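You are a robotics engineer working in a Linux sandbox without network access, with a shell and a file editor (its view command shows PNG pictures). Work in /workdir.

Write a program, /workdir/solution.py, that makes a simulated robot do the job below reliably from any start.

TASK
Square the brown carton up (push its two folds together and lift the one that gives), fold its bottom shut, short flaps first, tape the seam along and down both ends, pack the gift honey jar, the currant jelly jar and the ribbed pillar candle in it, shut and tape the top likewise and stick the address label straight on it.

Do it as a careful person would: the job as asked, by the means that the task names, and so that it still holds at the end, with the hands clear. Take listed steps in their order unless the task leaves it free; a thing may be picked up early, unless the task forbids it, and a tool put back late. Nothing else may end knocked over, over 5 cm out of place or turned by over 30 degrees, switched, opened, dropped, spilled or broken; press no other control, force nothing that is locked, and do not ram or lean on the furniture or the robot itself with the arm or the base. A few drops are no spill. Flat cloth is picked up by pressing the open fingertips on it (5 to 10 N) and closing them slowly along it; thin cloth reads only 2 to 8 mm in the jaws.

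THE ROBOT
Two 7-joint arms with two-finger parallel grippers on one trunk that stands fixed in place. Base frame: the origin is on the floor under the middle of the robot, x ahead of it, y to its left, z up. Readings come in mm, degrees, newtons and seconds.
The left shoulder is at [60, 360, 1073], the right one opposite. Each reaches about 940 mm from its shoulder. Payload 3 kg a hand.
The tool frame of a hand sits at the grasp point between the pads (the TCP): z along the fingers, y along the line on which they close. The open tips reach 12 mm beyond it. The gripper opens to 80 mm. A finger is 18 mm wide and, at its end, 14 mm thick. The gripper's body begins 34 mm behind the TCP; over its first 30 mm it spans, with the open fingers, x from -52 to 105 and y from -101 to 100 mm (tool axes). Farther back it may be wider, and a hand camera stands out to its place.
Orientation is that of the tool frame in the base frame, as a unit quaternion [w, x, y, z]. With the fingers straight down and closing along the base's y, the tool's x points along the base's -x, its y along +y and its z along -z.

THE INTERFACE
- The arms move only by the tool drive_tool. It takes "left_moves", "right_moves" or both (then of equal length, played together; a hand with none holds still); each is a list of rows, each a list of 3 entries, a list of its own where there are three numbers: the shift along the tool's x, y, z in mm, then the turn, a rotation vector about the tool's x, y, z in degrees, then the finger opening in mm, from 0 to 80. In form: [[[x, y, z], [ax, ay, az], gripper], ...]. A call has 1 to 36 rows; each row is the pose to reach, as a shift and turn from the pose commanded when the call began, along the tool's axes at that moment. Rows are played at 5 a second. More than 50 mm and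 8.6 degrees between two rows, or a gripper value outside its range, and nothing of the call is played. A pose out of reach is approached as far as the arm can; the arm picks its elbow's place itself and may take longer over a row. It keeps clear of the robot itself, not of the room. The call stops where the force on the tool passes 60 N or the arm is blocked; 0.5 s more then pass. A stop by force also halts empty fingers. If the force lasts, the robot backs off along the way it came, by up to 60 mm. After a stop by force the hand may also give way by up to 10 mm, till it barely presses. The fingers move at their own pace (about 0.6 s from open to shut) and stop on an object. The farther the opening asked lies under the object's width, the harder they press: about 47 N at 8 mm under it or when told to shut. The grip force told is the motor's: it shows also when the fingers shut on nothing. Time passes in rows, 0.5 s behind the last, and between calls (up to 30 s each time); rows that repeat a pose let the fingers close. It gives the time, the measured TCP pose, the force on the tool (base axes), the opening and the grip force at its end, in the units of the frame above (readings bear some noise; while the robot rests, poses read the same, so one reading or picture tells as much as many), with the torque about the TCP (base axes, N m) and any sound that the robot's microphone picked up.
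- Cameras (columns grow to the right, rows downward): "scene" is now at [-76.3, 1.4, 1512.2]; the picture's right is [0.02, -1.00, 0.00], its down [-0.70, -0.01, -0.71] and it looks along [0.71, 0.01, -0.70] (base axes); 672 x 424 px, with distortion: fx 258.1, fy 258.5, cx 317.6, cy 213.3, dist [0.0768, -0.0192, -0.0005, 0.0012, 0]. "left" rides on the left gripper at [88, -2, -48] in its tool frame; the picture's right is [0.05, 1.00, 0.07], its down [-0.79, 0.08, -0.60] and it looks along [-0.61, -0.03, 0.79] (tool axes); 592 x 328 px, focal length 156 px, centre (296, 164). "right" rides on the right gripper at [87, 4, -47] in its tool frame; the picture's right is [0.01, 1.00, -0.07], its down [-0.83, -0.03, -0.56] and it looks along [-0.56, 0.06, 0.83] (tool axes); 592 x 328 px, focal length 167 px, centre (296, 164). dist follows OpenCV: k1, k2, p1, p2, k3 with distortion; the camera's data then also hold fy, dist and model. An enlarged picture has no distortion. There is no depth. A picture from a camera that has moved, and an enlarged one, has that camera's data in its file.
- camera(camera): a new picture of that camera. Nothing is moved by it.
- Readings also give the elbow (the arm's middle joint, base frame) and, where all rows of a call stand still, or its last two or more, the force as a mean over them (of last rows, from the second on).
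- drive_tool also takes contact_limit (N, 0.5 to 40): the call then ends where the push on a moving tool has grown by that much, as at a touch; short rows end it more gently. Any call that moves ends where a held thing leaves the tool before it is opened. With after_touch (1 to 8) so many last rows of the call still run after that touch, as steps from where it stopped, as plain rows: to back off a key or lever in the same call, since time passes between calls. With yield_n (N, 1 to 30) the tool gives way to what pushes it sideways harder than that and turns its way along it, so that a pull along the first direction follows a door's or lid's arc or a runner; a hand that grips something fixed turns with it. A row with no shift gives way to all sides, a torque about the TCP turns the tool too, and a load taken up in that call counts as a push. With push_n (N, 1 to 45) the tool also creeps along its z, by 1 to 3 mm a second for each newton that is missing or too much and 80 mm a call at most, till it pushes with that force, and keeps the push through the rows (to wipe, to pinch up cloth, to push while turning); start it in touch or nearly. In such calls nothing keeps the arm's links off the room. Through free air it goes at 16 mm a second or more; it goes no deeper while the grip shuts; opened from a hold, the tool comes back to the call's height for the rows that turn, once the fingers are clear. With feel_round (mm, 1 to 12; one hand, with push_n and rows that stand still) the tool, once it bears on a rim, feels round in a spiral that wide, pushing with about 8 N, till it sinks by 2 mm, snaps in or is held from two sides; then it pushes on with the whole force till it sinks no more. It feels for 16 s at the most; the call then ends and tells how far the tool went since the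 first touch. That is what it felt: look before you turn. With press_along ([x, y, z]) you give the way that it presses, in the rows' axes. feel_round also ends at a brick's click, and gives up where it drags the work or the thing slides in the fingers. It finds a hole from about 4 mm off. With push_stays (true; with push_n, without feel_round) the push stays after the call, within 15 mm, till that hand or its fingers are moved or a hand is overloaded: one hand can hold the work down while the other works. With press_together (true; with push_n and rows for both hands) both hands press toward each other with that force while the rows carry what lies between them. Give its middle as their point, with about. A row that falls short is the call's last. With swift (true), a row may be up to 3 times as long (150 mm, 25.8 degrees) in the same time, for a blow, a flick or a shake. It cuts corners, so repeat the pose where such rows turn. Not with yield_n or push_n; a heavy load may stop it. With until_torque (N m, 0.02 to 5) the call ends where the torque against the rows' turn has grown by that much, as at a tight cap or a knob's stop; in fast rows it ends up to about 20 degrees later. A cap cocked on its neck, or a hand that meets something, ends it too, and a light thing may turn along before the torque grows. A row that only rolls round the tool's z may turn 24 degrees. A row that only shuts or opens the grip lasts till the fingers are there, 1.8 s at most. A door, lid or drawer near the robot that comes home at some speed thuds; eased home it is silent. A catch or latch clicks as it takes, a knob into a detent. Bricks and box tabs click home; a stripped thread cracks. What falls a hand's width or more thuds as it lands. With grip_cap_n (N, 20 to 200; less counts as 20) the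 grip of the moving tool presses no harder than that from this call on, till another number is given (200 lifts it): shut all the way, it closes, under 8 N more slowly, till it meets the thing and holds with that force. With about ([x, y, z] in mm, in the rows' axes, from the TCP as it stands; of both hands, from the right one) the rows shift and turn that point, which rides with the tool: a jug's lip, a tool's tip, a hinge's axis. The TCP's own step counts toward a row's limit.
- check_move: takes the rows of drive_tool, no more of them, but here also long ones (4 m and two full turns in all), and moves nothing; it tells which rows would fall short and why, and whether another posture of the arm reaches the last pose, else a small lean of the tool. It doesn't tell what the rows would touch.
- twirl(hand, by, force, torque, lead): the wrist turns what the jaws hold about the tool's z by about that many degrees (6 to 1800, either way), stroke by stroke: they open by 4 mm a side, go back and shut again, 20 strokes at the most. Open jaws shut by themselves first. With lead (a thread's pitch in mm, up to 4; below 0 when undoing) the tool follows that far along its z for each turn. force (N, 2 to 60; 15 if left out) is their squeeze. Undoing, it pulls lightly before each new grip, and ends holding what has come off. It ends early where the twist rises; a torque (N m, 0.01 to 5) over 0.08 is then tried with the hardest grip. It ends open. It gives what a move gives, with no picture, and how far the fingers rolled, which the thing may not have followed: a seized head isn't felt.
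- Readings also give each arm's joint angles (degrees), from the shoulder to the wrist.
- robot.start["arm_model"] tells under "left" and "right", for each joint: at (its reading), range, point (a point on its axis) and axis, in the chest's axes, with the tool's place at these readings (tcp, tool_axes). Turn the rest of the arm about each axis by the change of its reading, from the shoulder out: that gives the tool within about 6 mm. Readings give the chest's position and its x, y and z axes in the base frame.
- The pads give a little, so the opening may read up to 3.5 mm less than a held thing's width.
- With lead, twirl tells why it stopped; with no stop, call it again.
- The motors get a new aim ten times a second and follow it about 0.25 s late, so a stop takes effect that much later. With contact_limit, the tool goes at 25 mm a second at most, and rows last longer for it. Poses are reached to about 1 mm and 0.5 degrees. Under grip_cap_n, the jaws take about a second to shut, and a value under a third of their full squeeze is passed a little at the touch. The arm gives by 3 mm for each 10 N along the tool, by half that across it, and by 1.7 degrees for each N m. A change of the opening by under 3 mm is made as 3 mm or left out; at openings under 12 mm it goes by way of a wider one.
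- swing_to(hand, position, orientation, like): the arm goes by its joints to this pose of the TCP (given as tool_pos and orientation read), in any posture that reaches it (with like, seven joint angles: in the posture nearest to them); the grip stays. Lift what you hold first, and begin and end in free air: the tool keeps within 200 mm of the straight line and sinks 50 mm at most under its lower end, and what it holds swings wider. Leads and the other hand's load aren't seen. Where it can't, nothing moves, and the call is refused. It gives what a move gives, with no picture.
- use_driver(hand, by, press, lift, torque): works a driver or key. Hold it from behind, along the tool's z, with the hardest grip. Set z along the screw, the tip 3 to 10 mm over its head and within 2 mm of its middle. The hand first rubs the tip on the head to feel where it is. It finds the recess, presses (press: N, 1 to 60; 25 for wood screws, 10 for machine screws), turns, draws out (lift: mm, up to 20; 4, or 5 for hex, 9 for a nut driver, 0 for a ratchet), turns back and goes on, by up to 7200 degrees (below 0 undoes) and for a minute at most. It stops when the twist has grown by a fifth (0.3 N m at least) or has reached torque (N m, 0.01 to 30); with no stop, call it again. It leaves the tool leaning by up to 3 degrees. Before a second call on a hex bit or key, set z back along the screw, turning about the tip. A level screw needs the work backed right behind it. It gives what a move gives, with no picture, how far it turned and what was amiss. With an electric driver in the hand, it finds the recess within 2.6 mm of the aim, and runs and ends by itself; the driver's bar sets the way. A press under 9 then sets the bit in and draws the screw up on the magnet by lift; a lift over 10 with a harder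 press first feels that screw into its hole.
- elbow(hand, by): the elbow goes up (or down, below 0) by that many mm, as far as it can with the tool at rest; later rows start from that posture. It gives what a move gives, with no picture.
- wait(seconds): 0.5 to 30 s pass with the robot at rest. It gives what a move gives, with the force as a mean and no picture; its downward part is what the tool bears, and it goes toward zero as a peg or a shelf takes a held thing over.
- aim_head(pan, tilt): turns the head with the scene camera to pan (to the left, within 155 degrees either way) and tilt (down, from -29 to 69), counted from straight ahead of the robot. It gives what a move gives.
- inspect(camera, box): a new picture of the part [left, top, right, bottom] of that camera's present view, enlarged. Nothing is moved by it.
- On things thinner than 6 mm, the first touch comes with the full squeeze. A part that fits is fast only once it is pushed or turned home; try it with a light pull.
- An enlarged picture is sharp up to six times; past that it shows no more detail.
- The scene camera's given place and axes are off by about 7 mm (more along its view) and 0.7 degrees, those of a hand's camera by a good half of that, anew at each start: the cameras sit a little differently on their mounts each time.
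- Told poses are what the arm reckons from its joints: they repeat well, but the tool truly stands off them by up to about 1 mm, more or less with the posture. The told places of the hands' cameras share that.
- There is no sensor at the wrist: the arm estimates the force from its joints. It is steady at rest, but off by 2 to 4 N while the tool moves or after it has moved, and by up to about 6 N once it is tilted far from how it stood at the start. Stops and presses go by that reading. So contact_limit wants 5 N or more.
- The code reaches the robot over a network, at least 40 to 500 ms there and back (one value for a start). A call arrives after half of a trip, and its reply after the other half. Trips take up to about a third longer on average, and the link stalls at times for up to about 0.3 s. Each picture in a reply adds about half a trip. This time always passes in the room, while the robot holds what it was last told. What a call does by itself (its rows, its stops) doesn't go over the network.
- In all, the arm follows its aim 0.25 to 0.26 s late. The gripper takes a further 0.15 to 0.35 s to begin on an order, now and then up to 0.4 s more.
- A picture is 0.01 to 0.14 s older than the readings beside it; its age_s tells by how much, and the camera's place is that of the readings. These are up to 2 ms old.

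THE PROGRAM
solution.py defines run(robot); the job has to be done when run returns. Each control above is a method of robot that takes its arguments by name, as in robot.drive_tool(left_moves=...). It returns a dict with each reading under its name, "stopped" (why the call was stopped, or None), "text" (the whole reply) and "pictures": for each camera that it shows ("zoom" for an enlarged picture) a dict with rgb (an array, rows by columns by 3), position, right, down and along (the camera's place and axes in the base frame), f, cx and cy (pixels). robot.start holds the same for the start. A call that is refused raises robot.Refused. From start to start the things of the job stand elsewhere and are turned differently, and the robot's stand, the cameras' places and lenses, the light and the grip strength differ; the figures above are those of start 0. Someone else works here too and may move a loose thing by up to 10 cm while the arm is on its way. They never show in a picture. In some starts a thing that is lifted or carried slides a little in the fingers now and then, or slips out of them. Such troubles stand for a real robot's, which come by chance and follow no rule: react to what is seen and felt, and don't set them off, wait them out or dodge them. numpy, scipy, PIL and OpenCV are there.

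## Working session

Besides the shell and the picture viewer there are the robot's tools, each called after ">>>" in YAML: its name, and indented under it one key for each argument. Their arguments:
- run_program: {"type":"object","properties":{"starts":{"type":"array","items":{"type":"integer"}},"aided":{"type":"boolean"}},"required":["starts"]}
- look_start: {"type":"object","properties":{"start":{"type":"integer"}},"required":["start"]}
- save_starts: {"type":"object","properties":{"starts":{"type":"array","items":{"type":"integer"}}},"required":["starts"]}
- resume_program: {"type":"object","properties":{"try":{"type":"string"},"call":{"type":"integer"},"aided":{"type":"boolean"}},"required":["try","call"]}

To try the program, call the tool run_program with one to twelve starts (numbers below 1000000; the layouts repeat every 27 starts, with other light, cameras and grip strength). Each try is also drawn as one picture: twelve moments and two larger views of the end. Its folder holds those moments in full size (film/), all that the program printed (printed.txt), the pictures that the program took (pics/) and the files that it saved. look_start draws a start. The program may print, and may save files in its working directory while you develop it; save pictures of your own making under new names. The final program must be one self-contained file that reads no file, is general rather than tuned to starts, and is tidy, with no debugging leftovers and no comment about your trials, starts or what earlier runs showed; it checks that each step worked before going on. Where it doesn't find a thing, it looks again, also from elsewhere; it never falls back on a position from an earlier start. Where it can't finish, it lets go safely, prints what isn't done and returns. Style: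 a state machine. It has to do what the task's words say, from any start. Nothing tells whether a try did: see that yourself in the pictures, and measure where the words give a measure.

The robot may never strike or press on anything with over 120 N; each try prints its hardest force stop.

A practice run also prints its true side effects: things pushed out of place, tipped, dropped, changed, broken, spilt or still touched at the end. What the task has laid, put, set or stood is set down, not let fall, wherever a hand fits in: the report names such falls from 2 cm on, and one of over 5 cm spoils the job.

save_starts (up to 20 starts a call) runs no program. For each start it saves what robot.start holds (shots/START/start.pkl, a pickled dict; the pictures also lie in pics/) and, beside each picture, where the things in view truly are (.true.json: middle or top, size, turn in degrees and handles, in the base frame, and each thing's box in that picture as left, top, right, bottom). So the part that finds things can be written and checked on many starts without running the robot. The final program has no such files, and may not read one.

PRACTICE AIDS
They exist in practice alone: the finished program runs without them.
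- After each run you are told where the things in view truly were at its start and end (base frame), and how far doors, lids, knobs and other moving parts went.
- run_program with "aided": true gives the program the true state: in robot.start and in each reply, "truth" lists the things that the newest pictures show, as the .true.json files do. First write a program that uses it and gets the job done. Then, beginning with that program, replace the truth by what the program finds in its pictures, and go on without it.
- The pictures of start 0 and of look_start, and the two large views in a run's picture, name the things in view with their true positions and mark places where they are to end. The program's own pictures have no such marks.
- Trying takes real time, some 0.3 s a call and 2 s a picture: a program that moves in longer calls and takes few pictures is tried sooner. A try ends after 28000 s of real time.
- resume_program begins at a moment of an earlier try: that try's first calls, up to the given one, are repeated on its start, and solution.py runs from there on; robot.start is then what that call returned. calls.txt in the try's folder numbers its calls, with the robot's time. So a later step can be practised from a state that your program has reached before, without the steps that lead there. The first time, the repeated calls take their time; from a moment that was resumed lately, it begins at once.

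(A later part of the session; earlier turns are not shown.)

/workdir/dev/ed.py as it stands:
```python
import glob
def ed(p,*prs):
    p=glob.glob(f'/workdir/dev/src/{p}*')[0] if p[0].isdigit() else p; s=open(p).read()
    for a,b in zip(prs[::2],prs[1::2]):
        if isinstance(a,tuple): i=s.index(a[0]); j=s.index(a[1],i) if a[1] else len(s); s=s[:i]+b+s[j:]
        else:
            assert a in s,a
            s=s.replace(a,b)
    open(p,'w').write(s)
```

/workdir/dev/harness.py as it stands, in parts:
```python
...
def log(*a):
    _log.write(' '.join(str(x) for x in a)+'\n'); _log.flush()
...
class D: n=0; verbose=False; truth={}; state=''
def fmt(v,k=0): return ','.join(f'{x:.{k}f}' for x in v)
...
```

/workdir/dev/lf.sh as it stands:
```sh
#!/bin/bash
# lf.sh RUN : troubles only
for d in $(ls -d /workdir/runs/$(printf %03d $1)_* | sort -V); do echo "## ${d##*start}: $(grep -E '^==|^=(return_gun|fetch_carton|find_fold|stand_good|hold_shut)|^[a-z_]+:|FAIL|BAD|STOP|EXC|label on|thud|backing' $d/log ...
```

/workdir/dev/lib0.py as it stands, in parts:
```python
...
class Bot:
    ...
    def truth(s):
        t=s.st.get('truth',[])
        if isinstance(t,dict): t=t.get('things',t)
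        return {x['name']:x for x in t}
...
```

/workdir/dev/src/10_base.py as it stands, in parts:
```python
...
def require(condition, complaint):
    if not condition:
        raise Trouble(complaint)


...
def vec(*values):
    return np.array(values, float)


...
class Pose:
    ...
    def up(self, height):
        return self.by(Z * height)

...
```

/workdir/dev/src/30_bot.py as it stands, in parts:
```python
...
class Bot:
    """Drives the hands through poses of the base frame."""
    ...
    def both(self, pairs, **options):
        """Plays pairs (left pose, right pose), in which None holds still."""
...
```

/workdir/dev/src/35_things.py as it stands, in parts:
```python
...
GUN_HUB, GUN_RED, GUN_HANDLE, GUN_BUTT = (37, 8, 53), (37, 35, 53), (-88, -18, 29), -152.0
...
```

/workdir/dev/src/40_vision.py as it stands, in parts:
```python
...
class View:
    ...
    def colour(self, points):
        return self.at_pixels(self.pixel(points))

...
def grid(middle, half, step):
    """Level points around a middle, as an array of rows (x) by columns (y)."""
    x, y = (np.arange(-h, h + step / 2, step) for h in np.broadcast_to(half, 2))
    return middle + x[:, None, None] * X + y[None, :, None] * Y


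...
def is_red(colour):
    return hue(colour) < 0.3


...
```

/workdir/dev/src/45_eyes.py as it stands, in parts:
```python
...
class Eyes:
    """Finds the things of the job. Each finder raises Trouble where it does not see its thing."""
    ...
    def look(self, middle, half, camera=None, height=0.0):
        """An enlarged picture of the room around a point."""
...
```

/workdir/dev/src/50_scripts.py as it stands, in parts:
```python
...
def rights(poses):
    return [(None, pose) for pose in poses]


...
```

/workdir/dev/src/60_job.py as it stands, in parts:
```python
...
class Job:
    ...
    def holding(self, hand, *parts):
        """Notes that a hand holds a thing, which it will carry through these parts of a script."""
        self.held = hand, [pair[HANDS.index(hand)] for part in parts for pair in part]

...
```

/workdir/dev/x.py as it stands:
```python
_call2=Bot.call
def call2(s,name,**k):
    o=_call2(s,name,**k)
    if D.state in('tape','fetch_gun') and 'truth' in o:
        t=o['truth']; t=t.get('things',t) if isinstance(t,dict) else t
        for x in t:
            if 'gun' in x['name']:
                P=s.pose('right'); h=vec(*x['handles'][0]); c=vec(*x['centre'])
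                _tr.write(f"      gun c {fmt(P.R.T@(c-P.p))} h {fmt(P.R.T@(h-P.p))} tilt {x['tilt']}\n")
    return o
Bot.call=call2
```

```bash
cd /workdir/dev; sed -n 1,60p src/45_eyes.py; sed -n '/def gun(/,/def label/p' src/45_eyes.py; cat ../runs/142_start356975/pics/338_right.json
```

```text
# ---------------------------------------------------------------- finding things

BENCH, BENCH_HALF = vec(720, -170, 0), (270, 720)
TABLE_TOP = 32.0
MOUNT_DOUBT = vec(0.7, 0.7, 0.7, 6, 6, 9)
LOOKOUTS = {"left": vec(520, 150, 400), "right": vec(520, -330, 400)}


class Eyes:
    """Finds the things of the job. Each finder raises Trouble where it does not see its thing."""

    def __init__(self, bot):
        self.bot = bot
        self.camera = "scene"
        self.lenses = dict(bot.now["pictures"])
        self.mounts = {camera: np.zeros(6) for camera in self.lenses}
        self.held_at = {hand: bot.pose(hand) for hand in HANDS}
        self.table = 750.0
        self.fit = 0.0

    def look(self, middle, half, camera=None, height=0.0):
        """An enlarged picture of the room around a point."""
        camera = camera or self.camera
        corners = middle + np.array(list(product((-1, 1), repeat=3))) * (*np.broadcast_to(half, 2), height)
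        if camera in HANDS:
            now, then = self.bot.pose(camera), self.held_at[camera]
            corners = then.p + (corners - now.p) @ now.R @ then.R.T
        lens = View(self.lenses[camera], self.mounts[camera])
        pixels = np.clip(lens.pixel(corners), 0, lens.size)
        extent = lens.size * np.clip(((np.ptp(pixels, axis=0) + 8) / lens.size).max(), 1 / 6, 1)
        low = np.clip((pixels.min(0) + pixels.max(0) - extent) / 2, 0, lens.size - extent)
        reply = self.bot.call("inspect", camera=camera, box=[int(edge) for edge in (*low, *(low + extent))])
        return View(reply["pictures"]["zoom"], self.mounts[camera])

    def seek(self, hand, finder, *arguments):
        """Runs a finder with the head camera and, where that fails, with the camera of a hand held over the table."""
        with suppress(Trouble):
            return finder(*arguments)
        self.bot.go(hand, replace(PARKED[hand], p=LOOKOUTS[hand] + Z * self.table), hold=2)
        self.camera = hand
        try:
            return finder(*arguments)
        finally:
            self.camera = "scene"
            self.bot.go(hand, PARKED[hand])

    def overview(self):
        return self.look(BENCH + Z * self.table, BENCH_HALF)

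    def sight_fingers(self, camera, hand):
        pose = self.bot.pose(hand)
        view = self.look(pose.p, 100 if camera == "scene" else (12, 55), camera, 15)
        return [(view.picture, *seen) for seen in finger_pixels(view, pose, 45 if camera == "scene" else 8)]

    def calibrate(self, camera, sightings):
        """Finds how a camera truly sits, from where it saw fingers. Tells how many of the sightings agree."""
        def misses(mount):
            views = [View(picture, mount) for picture, _, _ in sightings]
    def gun(self, edge):
        """The tape gun; u runs from the handle to the roller. Overturned, it is mirrored: its corner is -90."""
        view, places = self.overview(), self.gun_places(edge, GUN_RED[2])
        rough = self.gun_in(view, places)
        with suppress(Trouble):
            return self.gun_close(self.look(rough.at(-35, 0, 40), 140), rough)
        return self.gun_in(view, places, 0.7)

    def gun_on_edge(self, edge):
        match = partial(match_gun, least=0.4, marks_of=edgewise_marks, point=EDGEWISE_TOP)
        view, places = self.overview(), self.gun_places(edge, EDGEWISE_TOP[2])
        places = places[(vividness(view.colour(places)) > 0.5) & view.shows(places)]
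        rough = match(view, places, range(0, 360, 5), (90, -90))
        return match(self.look(rough.at(-60, 0, 50), 160), grid(rough.at(*EDGEWISE_TOP), 24, 2).reshape(-1, 3),
                     rough.yaw + np.arange(-10, 11), [rough.corner])

    def gun_places(self, edge, height):
        places = grid(BENCH + vec(50, -290, self.table + height), (320, 450), 5)
        return places[(places - edge.c) @ edge.u > 0]

    def gun_near(self, gun, camera):
        view = self.look(gun.at(-35, 0, 40), 200, camera)
        return self.gun_close(view, self.gun_in(view, grid(gun.at(*GUN_RED), 180, 5)))

    def gun_in(self, view, places, least=0.15):
        places = places[is_red(view.colour(places)) & view.shows(places)]
        return match_gun(view, places, range(0, 360, 4), (90, -90), least)

    def gun_close(self, view, rough):
        places = grid(rough.at(*GUN_RED), 12, 0.8).reshape(-1, 3)
        return match_gun(view, places, rough.yaw + np.arange(-7, 7.1, 0.5), [rough.corner], 0.5)

    def string_ball(self, middle):
        """The ball of string, by its round outline and pale brown colour."""
        view = self.look(middle + Z * 35, (230, 340), height=35)
        places, sight = grid(middle + Z * 30, (230, 400), 2).reshape(-1, 3), unit(middle - view.eye)
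        rim = ring(range(0, 360, 10)) @ axes(sight, x=Z).T
        colour = view.colour(places[:, None] + rim[::4] * 0.7 * BALL_RADIUS)
        brown = (np.abs(colour @ vec(1, 0, -1) - 0.5) < 0.33) & (colour[..., 0] > np.median(colour[..., 0]))
        places = places[(brown.mean(1) > 0.75) & view.shows(places)]
        require(len(places), "the ball of string is not to be seen")
        score = support(view, np.stack([rim * BALL_RADIUS, np.cross(sight, rim)]), NO_SLABS, NO_BALLS, places)
        require(score.max() > 0.55, "the ball of string is not to be seen")
        return places[score.argmax()]

    def likenesses(self, view, good, middle, half, least):
        """Where things with this good's top stand, within half of a middle that lies on the same level."""
        def tops(around, half, step, least):
            return round_tops(view, grid(around, half, step), good.radius, COLOURED[good], least)

        return [tops(top, 2, 0.5, 0)[0] - Z * good.top for top in tops(middle + Z * good.top, half, 1.5, least)]

    def good(self, good, middle, half):
        """Where a good stands, within half of a middle."""
        view = self.look(middle + Z * 35, np.maximum(half, 120), height=35)
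        for place in self.likenesses(view, good, middle, half, 0.48):
            if has_neck(view, place + Z * good.top) != (good is CANDLE):
                return place
        raise Trouble(f"the {good.name} is not to be seen")

    def good_near(self, good, middle, half, others, camera=None):
        """Where a good stands that was last at middle; others are the places of the other goods."""
        view = self.look(middle + Z * good.top, max(100, half - 25), camera)
        for place in self.likenesses(view, good, middle, 18, 0.3) or self.likenesses(view, good, middle, half, 0.48):
            if all(norm(place - other) > 38 for other in others):
                return place
        raise Trouble(f"the {good.name} is not to be seen where it was")

    def dropped_good(self, good, place, others):
        """A good that may stand or lie near a place: its middle, and the way to its top (the yellower end)."""
        def tried(axis):
            middle = place + Z * (good.top / 2 if axis[2] else good.body)
            shifts = view.onto(spots, middle[2]) - middle
            marks = good_outline(good, middle, axis, view.eye - shifts.mean(0))
            score = support(view, marks, NO_SLABS, NO_BALLS, shifts)
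            return score.max(), middle + shifts[score.argmax()], axis

        view, spots = self.look(place, 190), grid(place + Z * 32, 180, 1.5).reshape(-1, 3)
        balls = np.array([[*other + Z * 35, 38] for other in others]).reshape(-1, 4)
        spots = spots[~hidden(spots, view.eye, NO_SLABS, balls)]
        spots = spots[COLOURED[good](view.colour(spots[:, None] + ring(range(0, 360, 30)) * 20)).mean(1) > 0.15]
        require(len(spots), f"the {good.name} is not to be seen")
        score, middle, axis = max(map(tried, [Z, *ring(range(0, 360, 5))]), key=lambda found: found[0])
        require(score > 0.63, f"the {good.name} is not to be seen, standing or lying")
        girdle = middle + ring(range(-60, 61, 10)) @ axes(axis, x=view.eye - middle).T * good.radius
        ends = view.colour(girdle + np.outer((-0.4, 0.4), axis * good.top)[:, None])
        bottom, top = np.median(np.where(COLOURED[good](ends), hue(ends), -1), 1)
        return middle, -axis if bottom > top and not axis[2] else axis

    def bare_places(self, view, edge, start, goods):
        """Places with only table or goods all round: no other thing there, nor the table's end, crosses the grain."""
        step = 3
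        across = (start - edge.c) @ edge.v + np.arange(0, 800, step)
        points = edge.c + np.arange(6, 330, step)[:, None, None] * edge.u + across[:, None] * edge.v
        colour = ndimage.uniform_filter1d(view.colour(points), 3, 0)
        change = np.roll(colour, 1, 1) - np.roll(colour, -1, 1)
        marked = np.linalg.norm(change, axis=2) > 0.17
        balls = np.array([[*place + Z * up, 36] for place in goods for up in (5, 35, 65)])
        marked &= ~hidden(points.reshape(-1, 3), view.eye, NO_SLABS, balls).reshape(marked.shape)
        marks, _ = ndimage.label(marked, np.ones((3, 3)))
        bare = (~marked | (np.bincount(marks.ravel())[marks] < 12)) & view.shows(points)
        ends = np.linalg.norm(np.median(change * view.shows(points)[..., None], 0), axis=1)
        bare[:, 330 // step + np.argmax(ends[330 // step:-1]):] = False
        free = ndimage.distance_transform_edt(np.pad(bare, 1))[1:-1, 1:-1] * step > 42
        return points[::4, ::4][free[::4, ::4]]
{"position": [589.0, -164.2, 1225.2], "right": [0.9053, -0.407, 0.1217], "down": [-0.1594, -0.591, -0.7908], "along": [0.3937, 0.6965, -0.5999], "f": 145.2, "cx": 296.0, "cy": 164.0, "age_s": 0.053}
```

```bash
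cd /workdir/dev; sed -n 60,69p src/35_things.py; cat > e1.py <<'EOF'
from ed import ed
ed('45', '''    def string_ball(self, middle):''', '''    def gun_slide(self):
        """How far the held gun has slid out along the fingers: the farther, the narrower its handle looks."""
        pose, step = self.bot.pose("right"), 0.25
        face = pose.p + grid(vec(32, 0, -HANDLE_HALF_DEPTH), 16, step) @ pose.R.T
        view = self.look(face.mean((0, 1)), 20, "right", 20)
        widths = [step * np.ptp(np.flatnonzero(row)) for row in is_red(view.colour(face)) if step * row.sum() > 6]
        require(len(widths) > 20, "the gun's handle is not to be seen in the jaws")
        return (face[0, 0] - view.eye) @ pose.R[:, 2] * (HANDLE_WIDTH / np.median(widths) - 1)

    def string_ball(self, middle):''')
ed('35', '''GUN_HUB, GUN_RED, GUN_HANDLE, GUN_BUTT = (37, 8, 53), (37, 35, 53), (-88, -18, 29), -152.0
''', '''GUN_HUB, GUN_RED, GUN_HANDLE, GUN_BUTT = (37, 8, 53), (37, 35, 53), (-88, -18, 29), -152.0
HANDLE_WIDTH, HANDLE_HALF_DEPTH = 22.0, 12.0
''')
ed('60', '''        self.holding("right", script["lay"], script["back"][::-1])
        bot.both(script["lift"], step=20)
        bot.both(script["bring"], step=30, hold=2)
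''', '''        self.holding("right", script["lift"], script["bring"])
        bot.both(script["lift"], step=20)
        bot.both(script["bring"], step=30, hold=2)
        require(eyes.gun_slide() < 9, "the gun has slid toward the fingertips")
''')
EOF
python e1.py; cat >> x.py <<'EOF'
_gs=Eyes.gun_slide
def gs(s):
    r=None
    try: r=_gs(s); return r
    finally:
        x=D.truth.get('red tape gun'); P=s.bot.pose('right')
        log('slide:',r and round(r,1), x and f"c {fmt(P.R.T@(vec(*x['centre'])-P.p))} h {fmt(P.R.T@(vec(*x['handles'][0])-P.p))}", s.bot.now['right_grasp_force'])
Eyes.gun_slide=gs
_reach=Bot.reach; D.first=True
def reach(s,pairs,*a,**k):
    if D.state=='fetch_gun' and D.first:
        D.first=False; d=(0,6,8,13,17,20)[int(abs(s.robot.start['left_tool_pos'][0])*10)%6]; log('high:',d)
        pairs=rights([pairs[0][1].up(d)])
    return _reach(s,pairs,*a,**k)
Bot.reach=reach
EOF
python lint.py 20; python b.py -s turn_over
```

```text
    grip: float
    body: float


GOODS = HONEY, JELLY, CANDLE = (Good("honey jar", 22, 70, 66, 25), Good("jelly jar", 22, 70, 66, 25),
                                Good("pillar candle", 23.5, 55, 56, 23.5))
FLAT_HEIGHT, BALL_RADIUS = 13.2, 36.0
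LABEL_HALF_LENGTH, LABEL_HALF_WIDTH, LABEL_HEIGHT = 57.0, 38.0, 75.5
GUN_HUB, GUN_RED, GUN_HANDLE, GUN_BUTT = (37, 8, 53), (37, 35, 53), (-88, -18, 29), -152.0
EDGEWISE_TOP = (0, 0, 108)
[]
ok
```

>>> run_program:
  starts: [0,3,5,8,13,17,22,23,137,178]
  aided: true

```text
start 0: the program ran to its end; ended at 592 s after 289 calls; force stops 0; side effects: none; picture: runs/144_start0/film.png
truly, at the start (base frame, mm): brown carton middle [772.0, -215.0, 745.0], turned -96.0 degrees; gift honey jar middle [678.0, 147.0, 778.0], turned 37.0 degrees; brown carton inside top [730.0, -211.0, 826.0], turned -96.0 degrees; currant jelly jar middle [652.0, -59.0, 778.0], turned 50.0 degrees; ribbed pillar candle middle [758.0, 200.0, 773.0], turned -77.0 degrees; address label middle [835.0, 16.0, 818.0], turned -85.0 degrees; brown carton back bottom flap middle [666.0, -365.0, 754.0], turned to 0.0 degrees (shut 90.0, open 0.0); parcel string ball middle [819.0, 265.0, 773.0], turned -55.0 degrees; brown carton right bottom flap middle [667.0, -395.0, 747.0], turned to -0.0 degrees (shut 90.0, open 0.0); brown carton front bottom flap middle [683.0, -206.0, 745.0], turned to 0.0 degrees (shut 90.0, open 0.0); brown carton left bottom flap middle [691.0, -176.0, 751.0], turned to 0.0 degrees (shut 90.0, open 0.0); brown carton back wall middle [755.0, -374.0, 754.0], turned to 178.0 degrees (shut 90.0, open 0.0)
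truly, at the end (base frame, mm): brown carton middle [649.0, -217.0, 872.0], turned -24.0 degrees; gift honey jar middle [678.0, 147.0, 778.0], turned 37.0 degrees; brown carton inside top [682.0, -142.0, 914.0], turned -24.0 degrees; currant jelly jar middle [585.0, 161.0, 778.0], turned 45.0 degrees; ribbed pillar candle middle [758.0, 200.0, 773.0], turned -77.0 degrees; address label middle [835.0, 16.0, 818.0], turned -85.0 degrees
truly, parts that move: brown carton back bottom flap turns from 90 (shut) to 0 (open) degrees: 0 at the start, -6 to 90.3 on the way, 90.3 at the end; brown carton right bottom flap turns from 90 (shut) to 0 (open) degrees: -0 at the start, -0 to 117.8 on the way, 90 at the end; brown carton front bottom flap turns from 90 (shut) to 0 (open) degrees: 0 at the start, -132.4 to 90.3 on the way, 90.2 at the end; brown carton left bottom flap turns from 90 (shut) to 0 (open) degrees: 0 at the start, -0.2 to 114.7 on the way, 90 at the end; brown carton back wall turns from 90 (shut) to 0 (open) degrees: 178 at the start, 45 to 178 on the way, 92.3 at the end; brown carton left wall turns from 90 (shut) to 0 (open) degrees: 2 at the start, 2 to 135 on the way, 87.7 at the end; brown carton back top flap turns from 90 (shut) to 0 (open) degrees: 0 at the start, -0.7 to 5.6 on the way, 3.1 at the end; brown carton front top flap turns from 90 (shut) to 0 (open) degrees: 0 at the start, -2.2 to 5.2 on the way, 0.6 at the end

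start 3: the program ran to its end; ended at 724 s after 367 calls; force stops 0; side effects: none; picture: runs/144_start3/film.png
truly, at the start (base frame, mm): brown carton middle [680.0, -236.0, 741.0], turned -79.0 degrees; gift honey jar middle [690.0, -37.0, 774.0], turned 170.0 degrees; brown carton inside top [639.0, -245.0, 823.0], turned -79.0 degrees; currant jelly jar middle [639.0, 101.0, 774.0], turned -45.0 degrees; ribbed pillar candle middle [598.0, 13.0, 769.0], turned 45.0 degrees; address label middle [861.0, -31.0, 815.0], turned -98.0 degrees; brown carton left bottom flap middle [591.0, -224.0, 748.0], turned to 0.0 degrees (shut 90.0, open 0.0); brown carton front bottom flap middle [593.0, -254.0, 741.0], turned to 0.0 degrees (shut 90.0, open 0.0); brown carton back bottom flap middle [625.0, -411.0, 751.0], turned to 0.0 degrees (shut 90.0, open 0.0); brown carton left wall middle [674.0, -207.0, 748.0], turned to 2.0 degrees (shut 90.0, open 0.0); brown carton back wall middle [712.0, -393.0, 751.0], turned to 178.0 degrees (shut 90.0, open 0.0)
truly, at the end (base frame, mm): brown carton middle [634.0, -217.0, 868.0], turned -27.0 degrees; gift honey jar middle [589.0, 232.0, 775.0], turned -38.0 degrees; brown carton inside top [671.0, -145.0, 911.0], turned -27.0 degrees; currant jelly jar middle [601.0, 147.0, 775.0], turned -45.0 degrees; ribbed pillar candle middle [669.0, 85.0, 769.0], turned 45.0 degrees; address label middle [861.0, -31.0, 815.0], turned -98.0 degrees
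truly, parts that move: brown carton left bottom flap turns from 90 (shut) to 0 (open) degrees: 0 at the start, 0 to 116.2 on the way, 90 at the end; brown carton front bottom flap turns from 90 (shut) to 0 (open) degrees: 0 at the start, -133.1 to 90.3 on the way, 90.2 at the end; brown carton back bottom flap turns from 90 (shut) to 0 (open) degrees: 0 at the start, -7.1 to 90.3 on the way, 90.3 at the end; brown carton left wall turns from 90 (shut) to 0 (open) degrees: 2 at the start, 2 to 135 on the way, 88.4 at the end; brown carton back wall turns from 90 (shut) to 0 (open) degrees: 178 at the start, 45 to 178 on the way, 91.6 at the end; brown carton left top flap turns from 90 (shut) to 0 (open) degrees: 0 at the start, 0 to 0 on the way, 0 at the end; brown carton front top flap turns from 90 (shut) to 0 (open) degrees: 0 at the start, -3.2 to 3.1 on the way, 1.4 at the end; brown carton back top flap turns from 90 (shut) to 0 (open) degrees: 0 at the start, -0.4 to 5.5 on the way, 1.3 at the end

start 5: the program ran to its end; ended at 627 s after 303 calls; force stops 0; side effects: none; picture: runs/144_start5/film.png
truly, at the start (base frame, mm): gift honey jar middle [814.0, 135.0, 783.0], turned 177.0 degrees; brown carton inside top [729.0, -196.0, 831.0], turned -103.0 degrees; currant jelly jar middle [656.0, 23.0, 783.0], turned 64.0 degrees; ribbed pillar candle middle [703.0, 75.0, 778.0], turned -101.0 degrees; address label middle [830.0, 26.0, 823.0], turned -85.0 degrees; brown carton back bottom flap middle [648.0, -341.0, 759.0], turned to 0.0 degrees (shut 90.0, open 0.0); brown carton right bottom flap middle [645.0, -371.0, 752.0], turned to -0.0 degrees (shut 90.0, open 0.0); brown carton back wall middle [735.0, -361.0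, 759.0], turned to 178.0 degrees (shut 90.0, open 0.0); brown carton front bottom flap middle [684.0, -185.0, 750.0], turned to 0.0 degrees (shut 90.0, open 0.0); brown carton left bottom flap middle [694.0, -157.0, 756.0], turned to 0.0 degrees (shut 90.0, open 0.0); brown carton back top flap middle [822.0, -381.0, 759.0], turned to 0.0 degrees (shut 90.0, open 0.0); brown carton left wall middle [777.0, -176.0, 756.0], turned to 2.0 degrees (shut 90.0, open 0.0); brown carton front top flap middle [857.0, -225.0, 750.0], turned to 0.0 degrees (shut 90.0, open 0.0); brown carton left top flap middle [860.0, -194.0, 756.0], turned to 0.0 degrees (shut 90.0, open 0.0); parcel string ball middle [796.0, 332.0, 778.0], turned -116.0 degrees; red tape gun middle [818.0, -624.0, 777.0], turned 28.0 degrees
truly, at the end (base frame, mm): brown carton middle [655.0, -218.0, 877.0], turned -21.0 degrees; gift honey jar middle [814.0, 135.0, 783.0], turned 177.0 degrees; brown carton inside top [684.0, -142.0, 919.0], turned -21.0 degrees; currant jelly jar middle [579.0, 161.0, 783.0], turned 64.0 degrees; ribbed pillar candle middle [653.0, 113.0, 778.0], turned -101.0 degrees; address label middle [830.0, 26.0, 823.0], turned -85.0 degrees
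truly, parts that move: brown carton back bottom flap turns from 90 (shut) to 0 (open) degrees: 0 at the start, -4.7 to 90.3 on the way, 90.3 at the end; brown carton right bottom flap turns from 90 (shut) to 0 (open) degrees: -0 at the start, -0 to 114 on the way, 90 at the end; brown carton back wall turns from 90 (shut) to 0 (open) degrees: 178 at the start, 45 to 178 on the way, 92.1 at the end; brown carton front bottom flap turns from 90 (shut) to 0 (open) degrees: 0 at the start, -135.9 to 90.3 on the way, 90.2 at the end; brown carton left bottom flap turns from 90 (shut) to 0 (open) degrees: 0 at the start, -0.2 to 118.7 on the way, 90 at the end; brown carton back top flap turns from 90 (shut) to 0 (open) degrees: 0 at the start, -0.8 to 1.8 on the way, 0.8 at the end; brown carton left wall turns from 90 (shut) to 0 (open) degrees: 2 at the start, 2 to 135 on the way, 87.9 at the end; brown carton front top flap turns from 90 (shut) to 0 (open) degrees: 0 at the start, -1.9 to 1.3 on the way, 0.1 at the end

start 8: the program ran to its end; ended at 773 s after 356 calls; force stops 0; side effects: none; picture: runs/144_start8/film.png
truly, at the start (base frame, mm): gift honey jar middle [812.0, 178.0, 784.0], turned 29.0 degrees; brown carton inside top [691.0, -146.0, 832.0], turned -109.0 degrees; currant jelly jar middle [626.0, 36.0, 784.0], turned -145.0 degrees; ribbed pillar candle middle [718.0, 15.0, 779.0], turned 138.0 degrees; address label middle [864.0, 39.0, 824.0], turned -96.0 degrees; brown carton back bottom flap middle [594.0, -281.0, 760.0], turned to 0.0 degrees (shut 90.0, open 0.0); parcel string ball middle [877.0, 343.0, 779.0], turned -80.0 degrees; brown carton right bottom flap middle [587.0, -311.0, 753.0], turned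 to -0.0 degrees (shut 90.0, open 0.0); brown carton front bottom flap middle [646.0, -130.0, 750.0], turned to 0.0 degrees (shut 90.0, open 0.0); brown carton back wall middle [678.0, -310.0, 760.0], turned to 178.0 degrees (shut 90.0, open 0.0); brown carton left bottom flap middle [660.0, -103.0, 757.0], turned to 0.0 degrees (shut 90.0, open 0.0); label feeder middle [889.0, 37.0, 786.0], turned -96.0 degrees; brown carton left wall middle [740.0, -131.0, 757.0], turned to 2.0 degrees (shut 90.0, open 0.0)
truly, at the end (base frame, mm): brown carton middle [636.0, -216.0, 878.0], turned -27.0 degrees; gift honey jar middle [812.0, 178.0, 784.0], turned 29.0 degrees; brown carton inside top [673.0, -143.0, 920.0], turned -27.0 degrees; currant jelly jar middle [642.0, 165.0, 784.0], turned -145.0 degrees; ribbed pillar candle middle [660.0, 246.0, 779.0], turned 138.0 degrees; address label middle [864.0, 39.0, 824.0], turned -96.0 degrees
truly, parts that move: brown carton back bottom flap turns from 90 (shut) to 0 (open) degrees: 0 at the start, -5.2 to 90.3 on the way, 90.3 at the end; brown carton right bottom flap turns from 90 (shut) to 0 (open) degrees: -0 at the start, -0 to 118.4 on the way, 90 at the end; brown carton front bottom flap turns from 90 (shut) to 0 (open) degrees: 0 at the start, -132.4 to 90.3 on the way, 90.2 at the end; brown carton back wall turns from 90 (shut) to 0 (open) degrees: 178 at the start, 45 to 178 on the way, 92.1 at the end; brown carton left bottom flap turns from 90 (shut) to 0 (open) degrees: 0 at the start, -0.4 to 116.1 on the way, 90 at the end; brown carton left wall turns from 90 (shut) to 0 (open) degrees: 2 at the start, 2 to 135 on the way, 87.9 at the end; brown carton left top flap turns from 90 (shut) to 0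 (open) degrees: 0 at the start, 0 to 0.5 on the way, 0.4 at the end; brown carton front top flap turns from 90 (shut) to 0 (open) degrees: 0 at the start, -2.7 to 3.4 on the way, 1.9 at the end

start 13: the program ran to its end; ended at 836 s after 358 calls; force stops 0; side effects: none; picture: runs/144_start13/film.png
truly, at the start (base frame, mm): gift honey jar middle [698.0, 105.0, 773.0], turned 61.0 degrees; brown carton inside top [683.0, -311.0, 821.0], turned -97.0 degrees; currant jelly jar middle [591.0, 45.0, 773.0], turned -144.0 degrees; ribbed pillar candle middle [569.0, -91.0, 768.0], turned -152.0 degrees; address label middle [782.0, -66.0, 813.0], turned -80.0 degrees; brown carton back bottom flap middle [616.0, -464.0, 749.0], turned to 0.0 degrees (shut 90.0, open 0.0); brown carton right bottom flap middle [616.0, -494.0, 742.0], turned to -0.0 degrees (shut 90.0, open 0.0); brown carton front bottom flap middle [636.0, -305.0, 740.0], turned to 0.0 degrees (shut 90.0, open 0.0); brown carton back wall middle [704.0, -475.0, 749.0], turned to 178.0 degrees (shut 90.0, open 0.0); brown carton left bottom flap middle [644.0, -276.0, 746.0], turned to 0.0 degrees (shut 90.0, open 0.0); brown carton left wall middle [728.0, -286.0, 746.0], turned to 2.0 degrees (shut 90.0, open 0.0); brown carton back top flap middle [793.0, -486.0, 749.0], turned to 0.0 degrees (shut 90.0, open 0.0)
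truly, at the end (base frame, mm): brown carton middle [633.0, -256.0, 867.0], turned -28.0 degrees; gift honey jar middle [698.0, 105.0, 773.0], turned 61.0 degrees; brown carton inside top [672.0, -184.0, 909.0], turned -28.0 degrees; currant jelly jar middle [626.0, 153.0, 773.0], turned -144.0 degrees; ribbed pillar candle middle [632.0, 248.0, 768.0], turned -151.0 degrees; address label middle [782.0, -66.0, 813.0], turned -80.0 degrees
truly, parts that move: brown carton back bottom flap turns from 90 (shut) to 0 (open) degrees: 0 at the start, -4.5 to 90.3 on the way, 90.3 at the end; brown carton right bottom flap turns from 90 (shut) to 0 (open) degrees: -0 at the start, -0 to 119.3 on the way, 90 at the end; brown carton front bottom flap turns from 90 (shut) to 0 (open) degrees: 0 at the start, -135.1 to 90.3 on the way, 90.2 at the end; brown carton back wall turns from 90 (shut) to 0 (open) degrees: 178 at the start, 45 to 178 on the way, 92.4 at the end; brown carton left bottom flap turns from 90 (shut) to 0 (open) degrees: 0 at the start, -0.1 to 116.3 on the way, 90 at the end; brown carton left wall turns from 90 (shut) to 0 (open) degrees: 2 at the start, 2 to 135 on the way, 87.6 at the end; brown carton back top flap turns from 90 (shut) to 0 (open) degrees: 0 at the start, -0.5 to 12.6 on the way, 0.5 at the end; brown carton front top flap turns from 90 (shut) to 0 (open) degrees: 0 at the start, -1.7 to 4.8 on the way, 1.2 at the end

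start 17: the program ran to its end; ended at 849 s after 412 calls; force stops 0; side effects: none; picture: runs/144_start17/film.png
truly, at the start (base frame, mm): gift honey jar middle [710.0, 127.0, 773.0], turned -62.0 degrees; brown carton inside top [684.0, -120.0, 821.0], turned -81.0 degrees; currant jelly jar middle [751.0, 347.0, 773.0], turned -91.0 degrees; ribbed pillar candle middle [637.0, 105.0, 768.0], turned -123.0 degrees; address label middle [871.0, 158.0, 813.0], turned -89.0 degrees; brown carton left bottom flap middle [638.0, -96.0, 746.0], turned to 0.0 degrees (shut 90.0, open 0.0); brown carton front bottom flap middle [638.0, -127.0, 740.0], turned to 0.0 degrees (shut 90.0, open 0.0); brown carton back bottom flap middle [662.0, -285.0, 749.0], turned to 0.0 degrees (shut 90.0, open 0.0); brown carton right bottom flap middle [671.0, -314.0, 742.0], turned to -0.0 degrees (shut 90.0, open 0.0); brown carton left wall middle [722.0, -83.0, 746.0], turned to 2.0 degrees (shut 90.0, open 0.0); brown carton back wall middle [750.0, -271.0, 749.0], turned to 178.0 degrees (shut 90.0, open 0.0); parcel string ball middle [750.0, 454.0, 768.0], turned -117.0 degrees; brown carton left top flap middle [805.0, -71.0, 746.0], turned to 0.0 degrees (shut 90.0, open 0.0); brown carton front top flap middle [814.0, -100.0, 740.0], turned to 0.0 degrees (shut 90.0, open 0.0)
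truly, at the end (base frame, mm): brown carton middle [663.0, -215.0, 867.0], turned -27.0 degrees; gift honey jar middle [742.0, 165.0, 773.0], turned -63.0 degrees; brown carton inside top [700.0, -142.0, 909.0], turned -27.0 degrees; currant jelly jar middle [751.0, 347.0, 773.0], turned -91.0 degrees; ribbed pillar candle middle [634.0, 185.0, 768.0], turned -123.0 degrees; address label middle [871.0, 158.0, 813.0], turned -89.0 degrees
truly, parts that move: brown carton left bottom flap turns from 90 (shut) to 0 (open) degrees: 0 at the start, -1.2 to 114.5 on the way, 90 at the end; brown carton front bottom flap turns from 90 (shut) to 0 (open) degrees: 0 at the start, -135.5 to 90.3 on the way, 90.2 at the end; brown carton back bottom flap turns from 90 (shut) to 0 (open) degrees: 0 at the start, -6 to 90.3 on the way, 90.3 at the end; brown carton right bottom flap turns from 90 (shut) to 0 (open) degrees: -0 at the start, -0 to 112.9 on the way, 90 at the end; brown carton left wall turns from 90 (shut) to 0 (open) degrees: 2 at the start, 2 to 135 on the way, 87.6 at the end; brown carton back wall turns from 90 (shut) to 0 (open) degrees: 178 at the start, 45 to 178 on the way, 92.4 at the end; brown carton left top flap turns from 90 (shut) to 0 (open) degrees: 0 at the start, 0 to 0 on the way, 0 at the end; brown carton front top flap turns from 90 (shut) to 0 (open) degrees: 0 at the start, -3.1 to 4.7 on the way, 1.3 at the end

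start 22: the program ran to its end; ended at 792 s after 328 calls; force stops 0; side effects: none; picture: runs/144_start22/film.png
truly, at the start (base frame, mm): brown carton middle [626.0, -334.0, 740.0], turned -107.0 degrees; gift honey jar middle [644.0, -137.0, 773.0], turned -84.0 degrees; brown carton inside top [586.0, -322.0, 822.0], turned -107.0 degrees; currant jelly jar middle [698.0, 76.0, 773.0], turned 51.0 degrees; ribbed pillar candle middle [610.0, 29.0, 768.0], turned 146.0 degrees; address label middle [808.0, -72.0, 814.0], turned -93.0 degrees; brown carton back bottom flap middle [496.0, -462.0, 750.0], turned to 0.0 degrees (shut 90.0, open 0.0); brown carton right bottom flap middle [491.0, -492.0, 743.0], turned to -0.0 degrees (shut 90.0, open 0.0); brown carton back wall middle [581.0, -487.0, 750.0], turned to 178.0 degrees (shut 90.0, open 0.0); brown carton front bottom flap middle [541.0, -309.0, 740.0], turned to 0.0 degrees (shut 90.0, open 0.0); brown carton left bottom flap middle [554.0, -281.0, 747.0], turned to 0.0 degrees (shut 90.0, open 0.0); brown carton left wall middle [635.0, -305.0, 747.0], turned to 2.0 degrees (shut 90.0, open 0.0); brown carton back top flap middle [666.0, -513.0, 750.0], turned to 0.0 degrees (shut 90.0, open 0.0); brown carton front top flap middle [712.0, -359.0, 740.0], turned to 0.0 degrees (shut 90.0, open 0.0); brown carton left top flap middle [716.0, -329.0, 747.0], turned to 0.0 degrees (shut 90.0, open 0.0); red tape gun middle [703.0, -690.0, 767.0], turned -31.0 degrees
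truly, at the end (base frame, mm): brown carton middle [640.0, -254.0, 867.0], turned -27.0 degrees; gift honey jar middle [584.0, 204.0, 773.0], turned -83.0 degrees; brown carton inside top [677.0, -181.0, 909.0], turned -27.0 degrees; currant jelly jar middle [698.0, 76.0, 773.0], turned 51.0 degrees; ribbed pillar candle middle [614.0, 119.0, 768.0], turned 146.0 degrees; address label middle [808.0, -72.0, 814.0], turned -93.0 degrees
truly, parts that move: brown carton back bottom flap turns from 90 (shut) to 0 (open) degrees: 0 at the start, -4.3 to 90.3 on the way, 90.3 at the end; brown carton right bottom flap turns from 90 (shut) to 0 (open) degrees: -0 at the start, -0 to 113.7 on the way, 90 at the end; brown carton back wall turns from 90 (shut) to 0 (open) degrees: 178 at the start, 45 to 178 on the way, 91.9 at the end; brown carton front bottom flap turns from 90 (shut) to 0 (open) degrees: 0 at the start, -135.5 to 90.3 on the way, 90.2 at the end; brown carton left bottom flap turns from 90 (shut) to 0 (open) degrees: 0 at the start, -0.6 to 115 on the way, 90 at the end; brown carton left wall turns from 90 (shut) to 0 (open) degrees: 2 at the start, 2 to 135 on the way, 88.1 at the end; brown carton back top flap turns from 90 (shut) to 0 (open) degrees: 0 at the start, -1 to 2.3 on the way, 0.7 at the end; brown carton front top flap turns from 90 (shut) to 0 (open) degrees: 0 at the start, -2.1 to 3 on the way, 0.6 at the end

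start 23: the program ran to its end; ended at 679 s after 280 calls; force stops 1, the hardest at 60 N; side effects: none; picture: runs/144_start23/film.png
truly, at the start (base frame, mm): gift honey jar middle [698.0, 276.0, 773.0], turned -157.0 degrees; brown carton inside top [727.0, -155.0, 821.0], turned -102.0 degrees; currant jelly jar middle [675.0, 73.0, 773.0], turned 143.0 degrees; ribbed pillar candle middle [858.0, 214.0, 768.0], turned -48.0 degrees; address label middle [864.0, 41.0, 813.0], turned -89.0 degrees; brown carton back bottom flap middle [647.0, -302.0, 749.0], turned to 0.0 degrees (shut 90.0, open 0.0); brown carton right bottom flap middle [644.0, -332.0, 742.0], turned to -0.0 degrees (shut 90.0, open 0.0); brown carton back wall middle [734.0, -321.0, 749.0], turned to 178.0 degrees (shut 90.0, open 0.0); parcel string ball middle [748.0, 352.0, 768.0], turned -125.0 degrees; brown carton front bottom flap middle [681.0, -145.0, 740.0], turned to 0.0 degrees (shut 90.0, open 0.0); brown carton left bottom flap middle [692.0, -117.0, 746.0], turned to 0.0 degrees (shut 90.0, open 0.0); brown carton left wall middle [775.0, -135.0, 746.0], turned to 2.0 degrees (shut 90.0, open 0.0); brown carton back top flap middle [820.0, -340.0, 749.0], turned to 0.0 degrees (shut 90.0, open 0.0); brown carton left top flap middle [857.0, -153.0, 746.0], turned to 0.0 degrees (shut 90.0, open 0.0)
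truly, at the end (base frame, mm): brown carton middle [634.0, -210.0, 867.0], turned -29.0 degrees; gift honey jar middle [698.0, 276.0, 773.0], turned -157.0 degrees; brown carton inside top [673.0, -138.0, 909.0], turned -29.0 degrees; currant jelly jar middle [618.0, 140.0, 773.0], turned 143.0 degrees; ribbed pillar candle middle [858.0, 214.0, 768.0], turned -48.0 degrees; address label middle [864.0, 41.0, 813.0], turned -89.0 degrees
truly, parts that move: brown carton back bottom flap turns from 90 (shut) to 0 (open) degrees: 0 at the start, -5.2 to 90.3 on the way, 53 at the end; brown carton right bottom flap turns from 90 (shut) to 0 (open) degrees: -0 at the start, -0 to 114.4 on the way, 88.8 at the end; brown carton back wall turns from 90 (shut) to 0 (open) degrees: 178 at the start, 45 to 178 on the way, 92.3 at the end; brown carton front bottom flap turns from 90 (shut) to 0 (open) degrees: 0 at the start, -134.4 to 90.3 on the way, 36.2 at the end; brown carton left bottom flap turns from 90 (shut) to 0 (open) degrees: 0 at the start, -0.5 to 115 on the way, 88.4 at the end; brown carton left wall turns from 90 (shut) to 0 (open) degrees: 2 at the start, 2 to 135 on the way, 87.7 at the end; brown carton back top flap turns from 90 (shut) to 0 (open) degrees: 0 at the start, -0.1 to 2.6 on the way, 0.9 at the end; brown carton left top flap turns from 90 (shut) to 0 (open) degrees: 0 at the start, 0 to 0.4 on the way, 0.3 at the end

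start 137: the program ran to its end; ended at 639 s after 306 calls; force stops 0; side effects: none; picture: runs/144_start137/film.png
truly, at the start (base frame, mm): brown carton middle [696.0, -253.0, 751.0], turned -98.0 degrees; gift honey jar middle [735.0, -84.0, 784.0], turned 71.0 degrees; brown carton inside top [654.0, -247.0, 833.0], turned -98.0 degrees; currant jelly jar middle [754.0, 133.0, 784.0], turned 48.0 degrees; ribbed pillar candle middle [701.0, 3.0, 779.0], turned 50.0 degrees; address label middle [849.0, 10.0, 825.0], turned -117.0 degrees; brown carton front bottom flap middle [608.0, -241.0, 751.0], turned to 0.0 degrees (shut 90.0, open 0.0); brown carton left bottom flap middle [616.0, -211.0, 758.0], turned to 0.0 degrees (shut 90.0, open 0.0); brown carton back bottom flap middle [585.0, -399.0, 761.0], turned to 0.0 degrees (shut 90.0, open 0.0); brown carton right bottom flap middle [584.0, -429.0, 754.0], turned to -0.0 degrees (shut 90.0, open 0.0); brown carton left wall middle [700.0, -224.0, 758.0], turned to 2.0 degrees (shut 90.0, open 0.0); brown carton back wall middle [673.0, -412.0, 761.0], turned to 178.0 degrees (shut 90.0, open 0.0); brown carton left top flap middle [784.0, -236.0, 758.0], turned to 0.0 degrees (shut 90.0, open 0.0); brown carton front top flap middle [784.0, -266.0, 751.0], turned to 0.0 degrees (shut 90.0, open 0.0); brown carton back top flap middle [760.0, -425.0, 761.0], turned to 0.0 degrees (shut 90.0, open 0.0)
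truly, at the end (base frame, mm): brown carton middle [651.0, -220.0, 878.0], turned -25.0 degrees; gift honey jar middle [676.0, 76.0, 784.0], turned 72.0 degrees; brown carton inside top [686.0, -146.0, 920.0], turned -25.0 degrees; currant jelly jar middle [754.0, 133.0, 784.0], turned 48.0 degrees; ribbed pillar candle middle [582.0, 155.0, 779.0], turned 50.0 degrees; address label middle [849.0, 10.0, 825.0], turned -117.0 degrees
truly, parts that move: brown carton front bottom flap turns from 90 (shut) to 0 (open) degrees: 0 at the start, -135.6 to 90.3 on the way, 90.2 at the end; brown carton left bottom flap turns from 90 (shut) to 0 (open) degrees: 0 at the start, -0.5 to 117.2 on the way, 90 at the end; brown carton back bottom flap turns from 90 (shut) to 0 (open) degrees: 0 at the start, -4.1 to 90.3 on the way, 90.3 at the end; brown carton right bottom flap turns from 90 (shut) to 0 (open) degrees: -0 at the start, -0 to 112.6 on the way, 90 at the end; brown carton left wall turns from 90 (shut) to 0 (open) degrees: 2 at the start, 2 to 135 on the way, 89.2 at the end; brown carton back wall turns from 90 (shut) to 0 (open) degrees: 178 at the start, 45 to 178 on the way, 90.8 at the end; brown carton left top flap turns from 90 (shut) to 0 (open) degrees: 0 at the start, 0 to 0 on the way, 0 at the end; brown carton front top flap turns from 90 (shut) to 0 (open) degrees: 0 at the start, -2 to 3 on the way, 0.8 at the end

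start 178: the program ran to its end; ended at 715 s after 349 calls; force stops 0; side effects: none; picture: runs/144_start178/film.png
truly, at the start (base frame, mm): brown carton middle [732.0, -231.0, 750.0], turned -116.0 degrees; gift honey jar middle [879.0, 53.0, 783.0], turned -95.0 degrees; brown carton inside top [694.0, -212.0, 832.0], turned -116.0 degrees; currant jelly jar middle [790.0, 118.0, 783.0], turned 24.0 degrees; ribbed pillar candle middle [643.0, 31.0, 778.0], turned 88.0 degrees; address label middle [853.0, -46.0, 823.0], turned -97.0 degrees; brown carton back bottom flap middle [582.0, -335.0, 759.0], turned to 0.0 degrees (shut 90.0, open 0.0); brown carton right bottom flap middle [572.0, -364.0, 753.0], turned to -0.0 degrees (shut 90.0, open 0.0); brown carton front bottom flap middle [652.0, -191.0, 750.0], turned to 0.0 degrees (shut 90.0, open 0.0); parcel string ball middle [777.0, 263.0, 778.0], turned -141.0 degrees; brown carton back wall middle [661.0, -374.0, 759.0], turned to 178.0 degrees (shut 90.0, open 0.0); brown carton left bottom flap middle [669.0, -166.0, 757.0], turned to 0.0 degrees (shut 90.0, open 0.0); brown carton left wall middle [745.0, -204.0, 757.0], turned to 2.0 degrees (shut 90.0, open 0.0); brown carton back top flap middle [741.0, -413.0, 759.0], turned to 0.0 degrees (shut 90.0, open 0.0); brown carton front top flap middle [812.0, -270.0, 750.0], turned to 0.0 degrees (shut 90.0, open 0.0); brown carton left top flap middle [822.0, -241.0, 757.0], turned to 0.0 degrees (shut 90.0, open 0.0)
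truly, at the end (base frame, mm): brown carton middle [654.0, -230.0, 877.0], turned -19.0 degrees; gift honey jar middle [879.0, 53.0, 783.0], turned -95.0 degrees; brown carton inside top [680.0, -152.0, 919.0], turned -19.0 degrees; currant jelly jar middle [790.0, 118.0, 783.0], turned 24.0 degrees; ribbed pillar candle middle [642.0, 210.0, 778.0], turned 88.0 degrees; address label middle [853.0, -46.0, 823.0], turned -97.0 degrees
truly, parts that move: brown carton back bottom flap turns from 90 (shut) to 0 (open) degrees: 0 at the start, -4.6 to 90.3 on the way, 90.3 at the end; brown carton right bottom flap turns from 90 (shut) to 0 (open) degrees: -0 at the start, -0 to 111.9 on the way, 90 at the end; brown carton front bottom flap turns from 90 (shut) to 0 (open) degrees: 0 at the start, -135.3 to 90.3 on the way, 90.2 at the end; brown carton back wall turns from 90 (shut) to 0 (open) degrees: 178 at the start, 45 to 178 on the way, 92.4 at the end; brown carton left bottom flap turns from 90 (shut) to 0 (open) degrees: 0 at the start, -0.5 to 116.8 on the way, 90 at the end; brown carton left wall turns from 90 (shut) to 0 (open) degrees: 2 at the start, 2 to 135 on the way, 87.6 at the end; brown carton back top flap turns from 90 (shut) to 0 (open) degrees: 0 at the start, -0.4 to 8.2 on the way, 1.2 at the end; brown carton front top flap turns from 90 (shut) to 0 (open) degrees: 0 at the start, -2.8 to 4.1 on the way, 1.3 at the end
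```

```bash
cd /workdir; cp dev/bak/final_140.py solution.py; cd dev; ./lf.sh 144
```

```text
## 0: high: 6 slide: 8.5 c -40,18,5 h 53,0,5 46.7 == turn_over @287 t=591 
## 3:  [102] call2:1 l 681,-16,905 F-1,0,-1 g0 STOP row 5 (left hand): the held thing left the tool; the commanded pose is now clear_way: stopped in row 5 (left hand): the held thing left the tool; the comm ['self.move_aside(min(self.in_way, key=lambda g'] =stand_good@109 draw_good: the honey jar is not felt ['self.draw(*lanes(script), script, good.name)'] @125 high: 6 slide: -10.3 c -35,17,22 h 52,0,-13 21.7 == turn_over @365 t=724 
## 5: high: 0 slide: 1.9 c -42,17,-0 h 51,0,-1 54.3 == turn_over @301 t=627 
## 8: high: 13 slide: 12.6 c -40,17,12 h 53,0,12 33.5 fetch_gun: the gun has slid toward the fingertips ['require(eyes.gun_slide() < 9, "the gun has sl'] @257 slide: 0.4 c -42,17,-2 h 52,-0,-2 33.9 == turn_over @354 t=772 
## 13: high: 8 slide: 10.9 c -41,17,7 h 53,-0,7 57.8 fetch_gun: the gun has slid toward the fingertips ['require(eyes.gun_slide() < 9, "the gun has sl'] @257 slide: 1.4 c -43,18,-1 h 50,1,-1 57.9 == turn_over @356 t=835 
## 17: high: 13 slide: 11.4 c -42,17,13 h 51,0,12 24.9 fetch_gun: the gun has slid toward the fingertips ['require(eyes.gun_slide() < 9, "the gun has sl'] @256 [258] call2:1 r 792,-518,808 F2,0,1 g0 STOP row 32 (right hand): the held thing left the tool; the commanded pose is n gun ? FAIL gun ? FAIL =return_gun@282 return_gun: a hand met something in its way ['bot.reach(script["reach"])'] @286 =return_gun@303 slide: -1.0 c -40,17,-0 h 53,0,-0 25.1 == turn_over @410 t=848 
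## 22: high: 20 slide: 18.9 c -43,18,18 h 50,-0,17 48.9 fetch_gun: the gun has slid toward the fingertips ['require(eyes.gun_slide() < 9, "the gun has sl'] @230 slide: 3.2 c -43,18,-1 h 51,1,-1 49.5 == turn_over @326 t=790 
## 23: high: 17 slide: 13.5 c -40,17,17 h 53,0,15 41.4 fetch_gun: the gun has slid toward the fingertips ['require(eyes.gun_slide() < 9, "the gun has sl'] @198 [217] call2:1 r 710,-629,905 F-0,1,-0 g0 STOP row 8 (right hand): the held thing left the tool; the commanded pose is no fetch_gun: stopped in row 8 (right hand): the held thing left the tool; the com ['bot.both(script["lift"], step=20)'] @217 =return_gun@224 return_gun: a hand met something in its way ['bot.reach(script["reach"])'] @228 [239] call2:1 r 674,-589,811 F0,0,1 g0 STOP row 16 (right hand): the force on the tool passed its limit at 60 N (the r draw_gun: stopped in row 16 (right hand): the force on the tool passed its limi ['self.draw_by_roll([(roll, roll + unit(goal - '] =return_gun@246 return_gun: a hand met something in its way ['bot.reach(script["reach"])'] @250 =return_gun@267 return_gun: a hand met something in its way ['bot.reach(script["reach"])'] @271 == end @278 t=678 
## 137: high: 0 slide: -2.3 c -43,17,-0 h 51,0,-1 41.8 == turn_over @304 t=638 
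## 178: high: 8 slide: 9.4 c -41,17,7 h 52,-1,6 26.1 fetch_gun: the gun has slid toward the fingertips ['require(eyes.gun_slide() < 9, "the gun has sl'] @244 slide: 1.6 c -42,18,0 h 52,0,-1 25.9 == turn_over @347 t=715 
```

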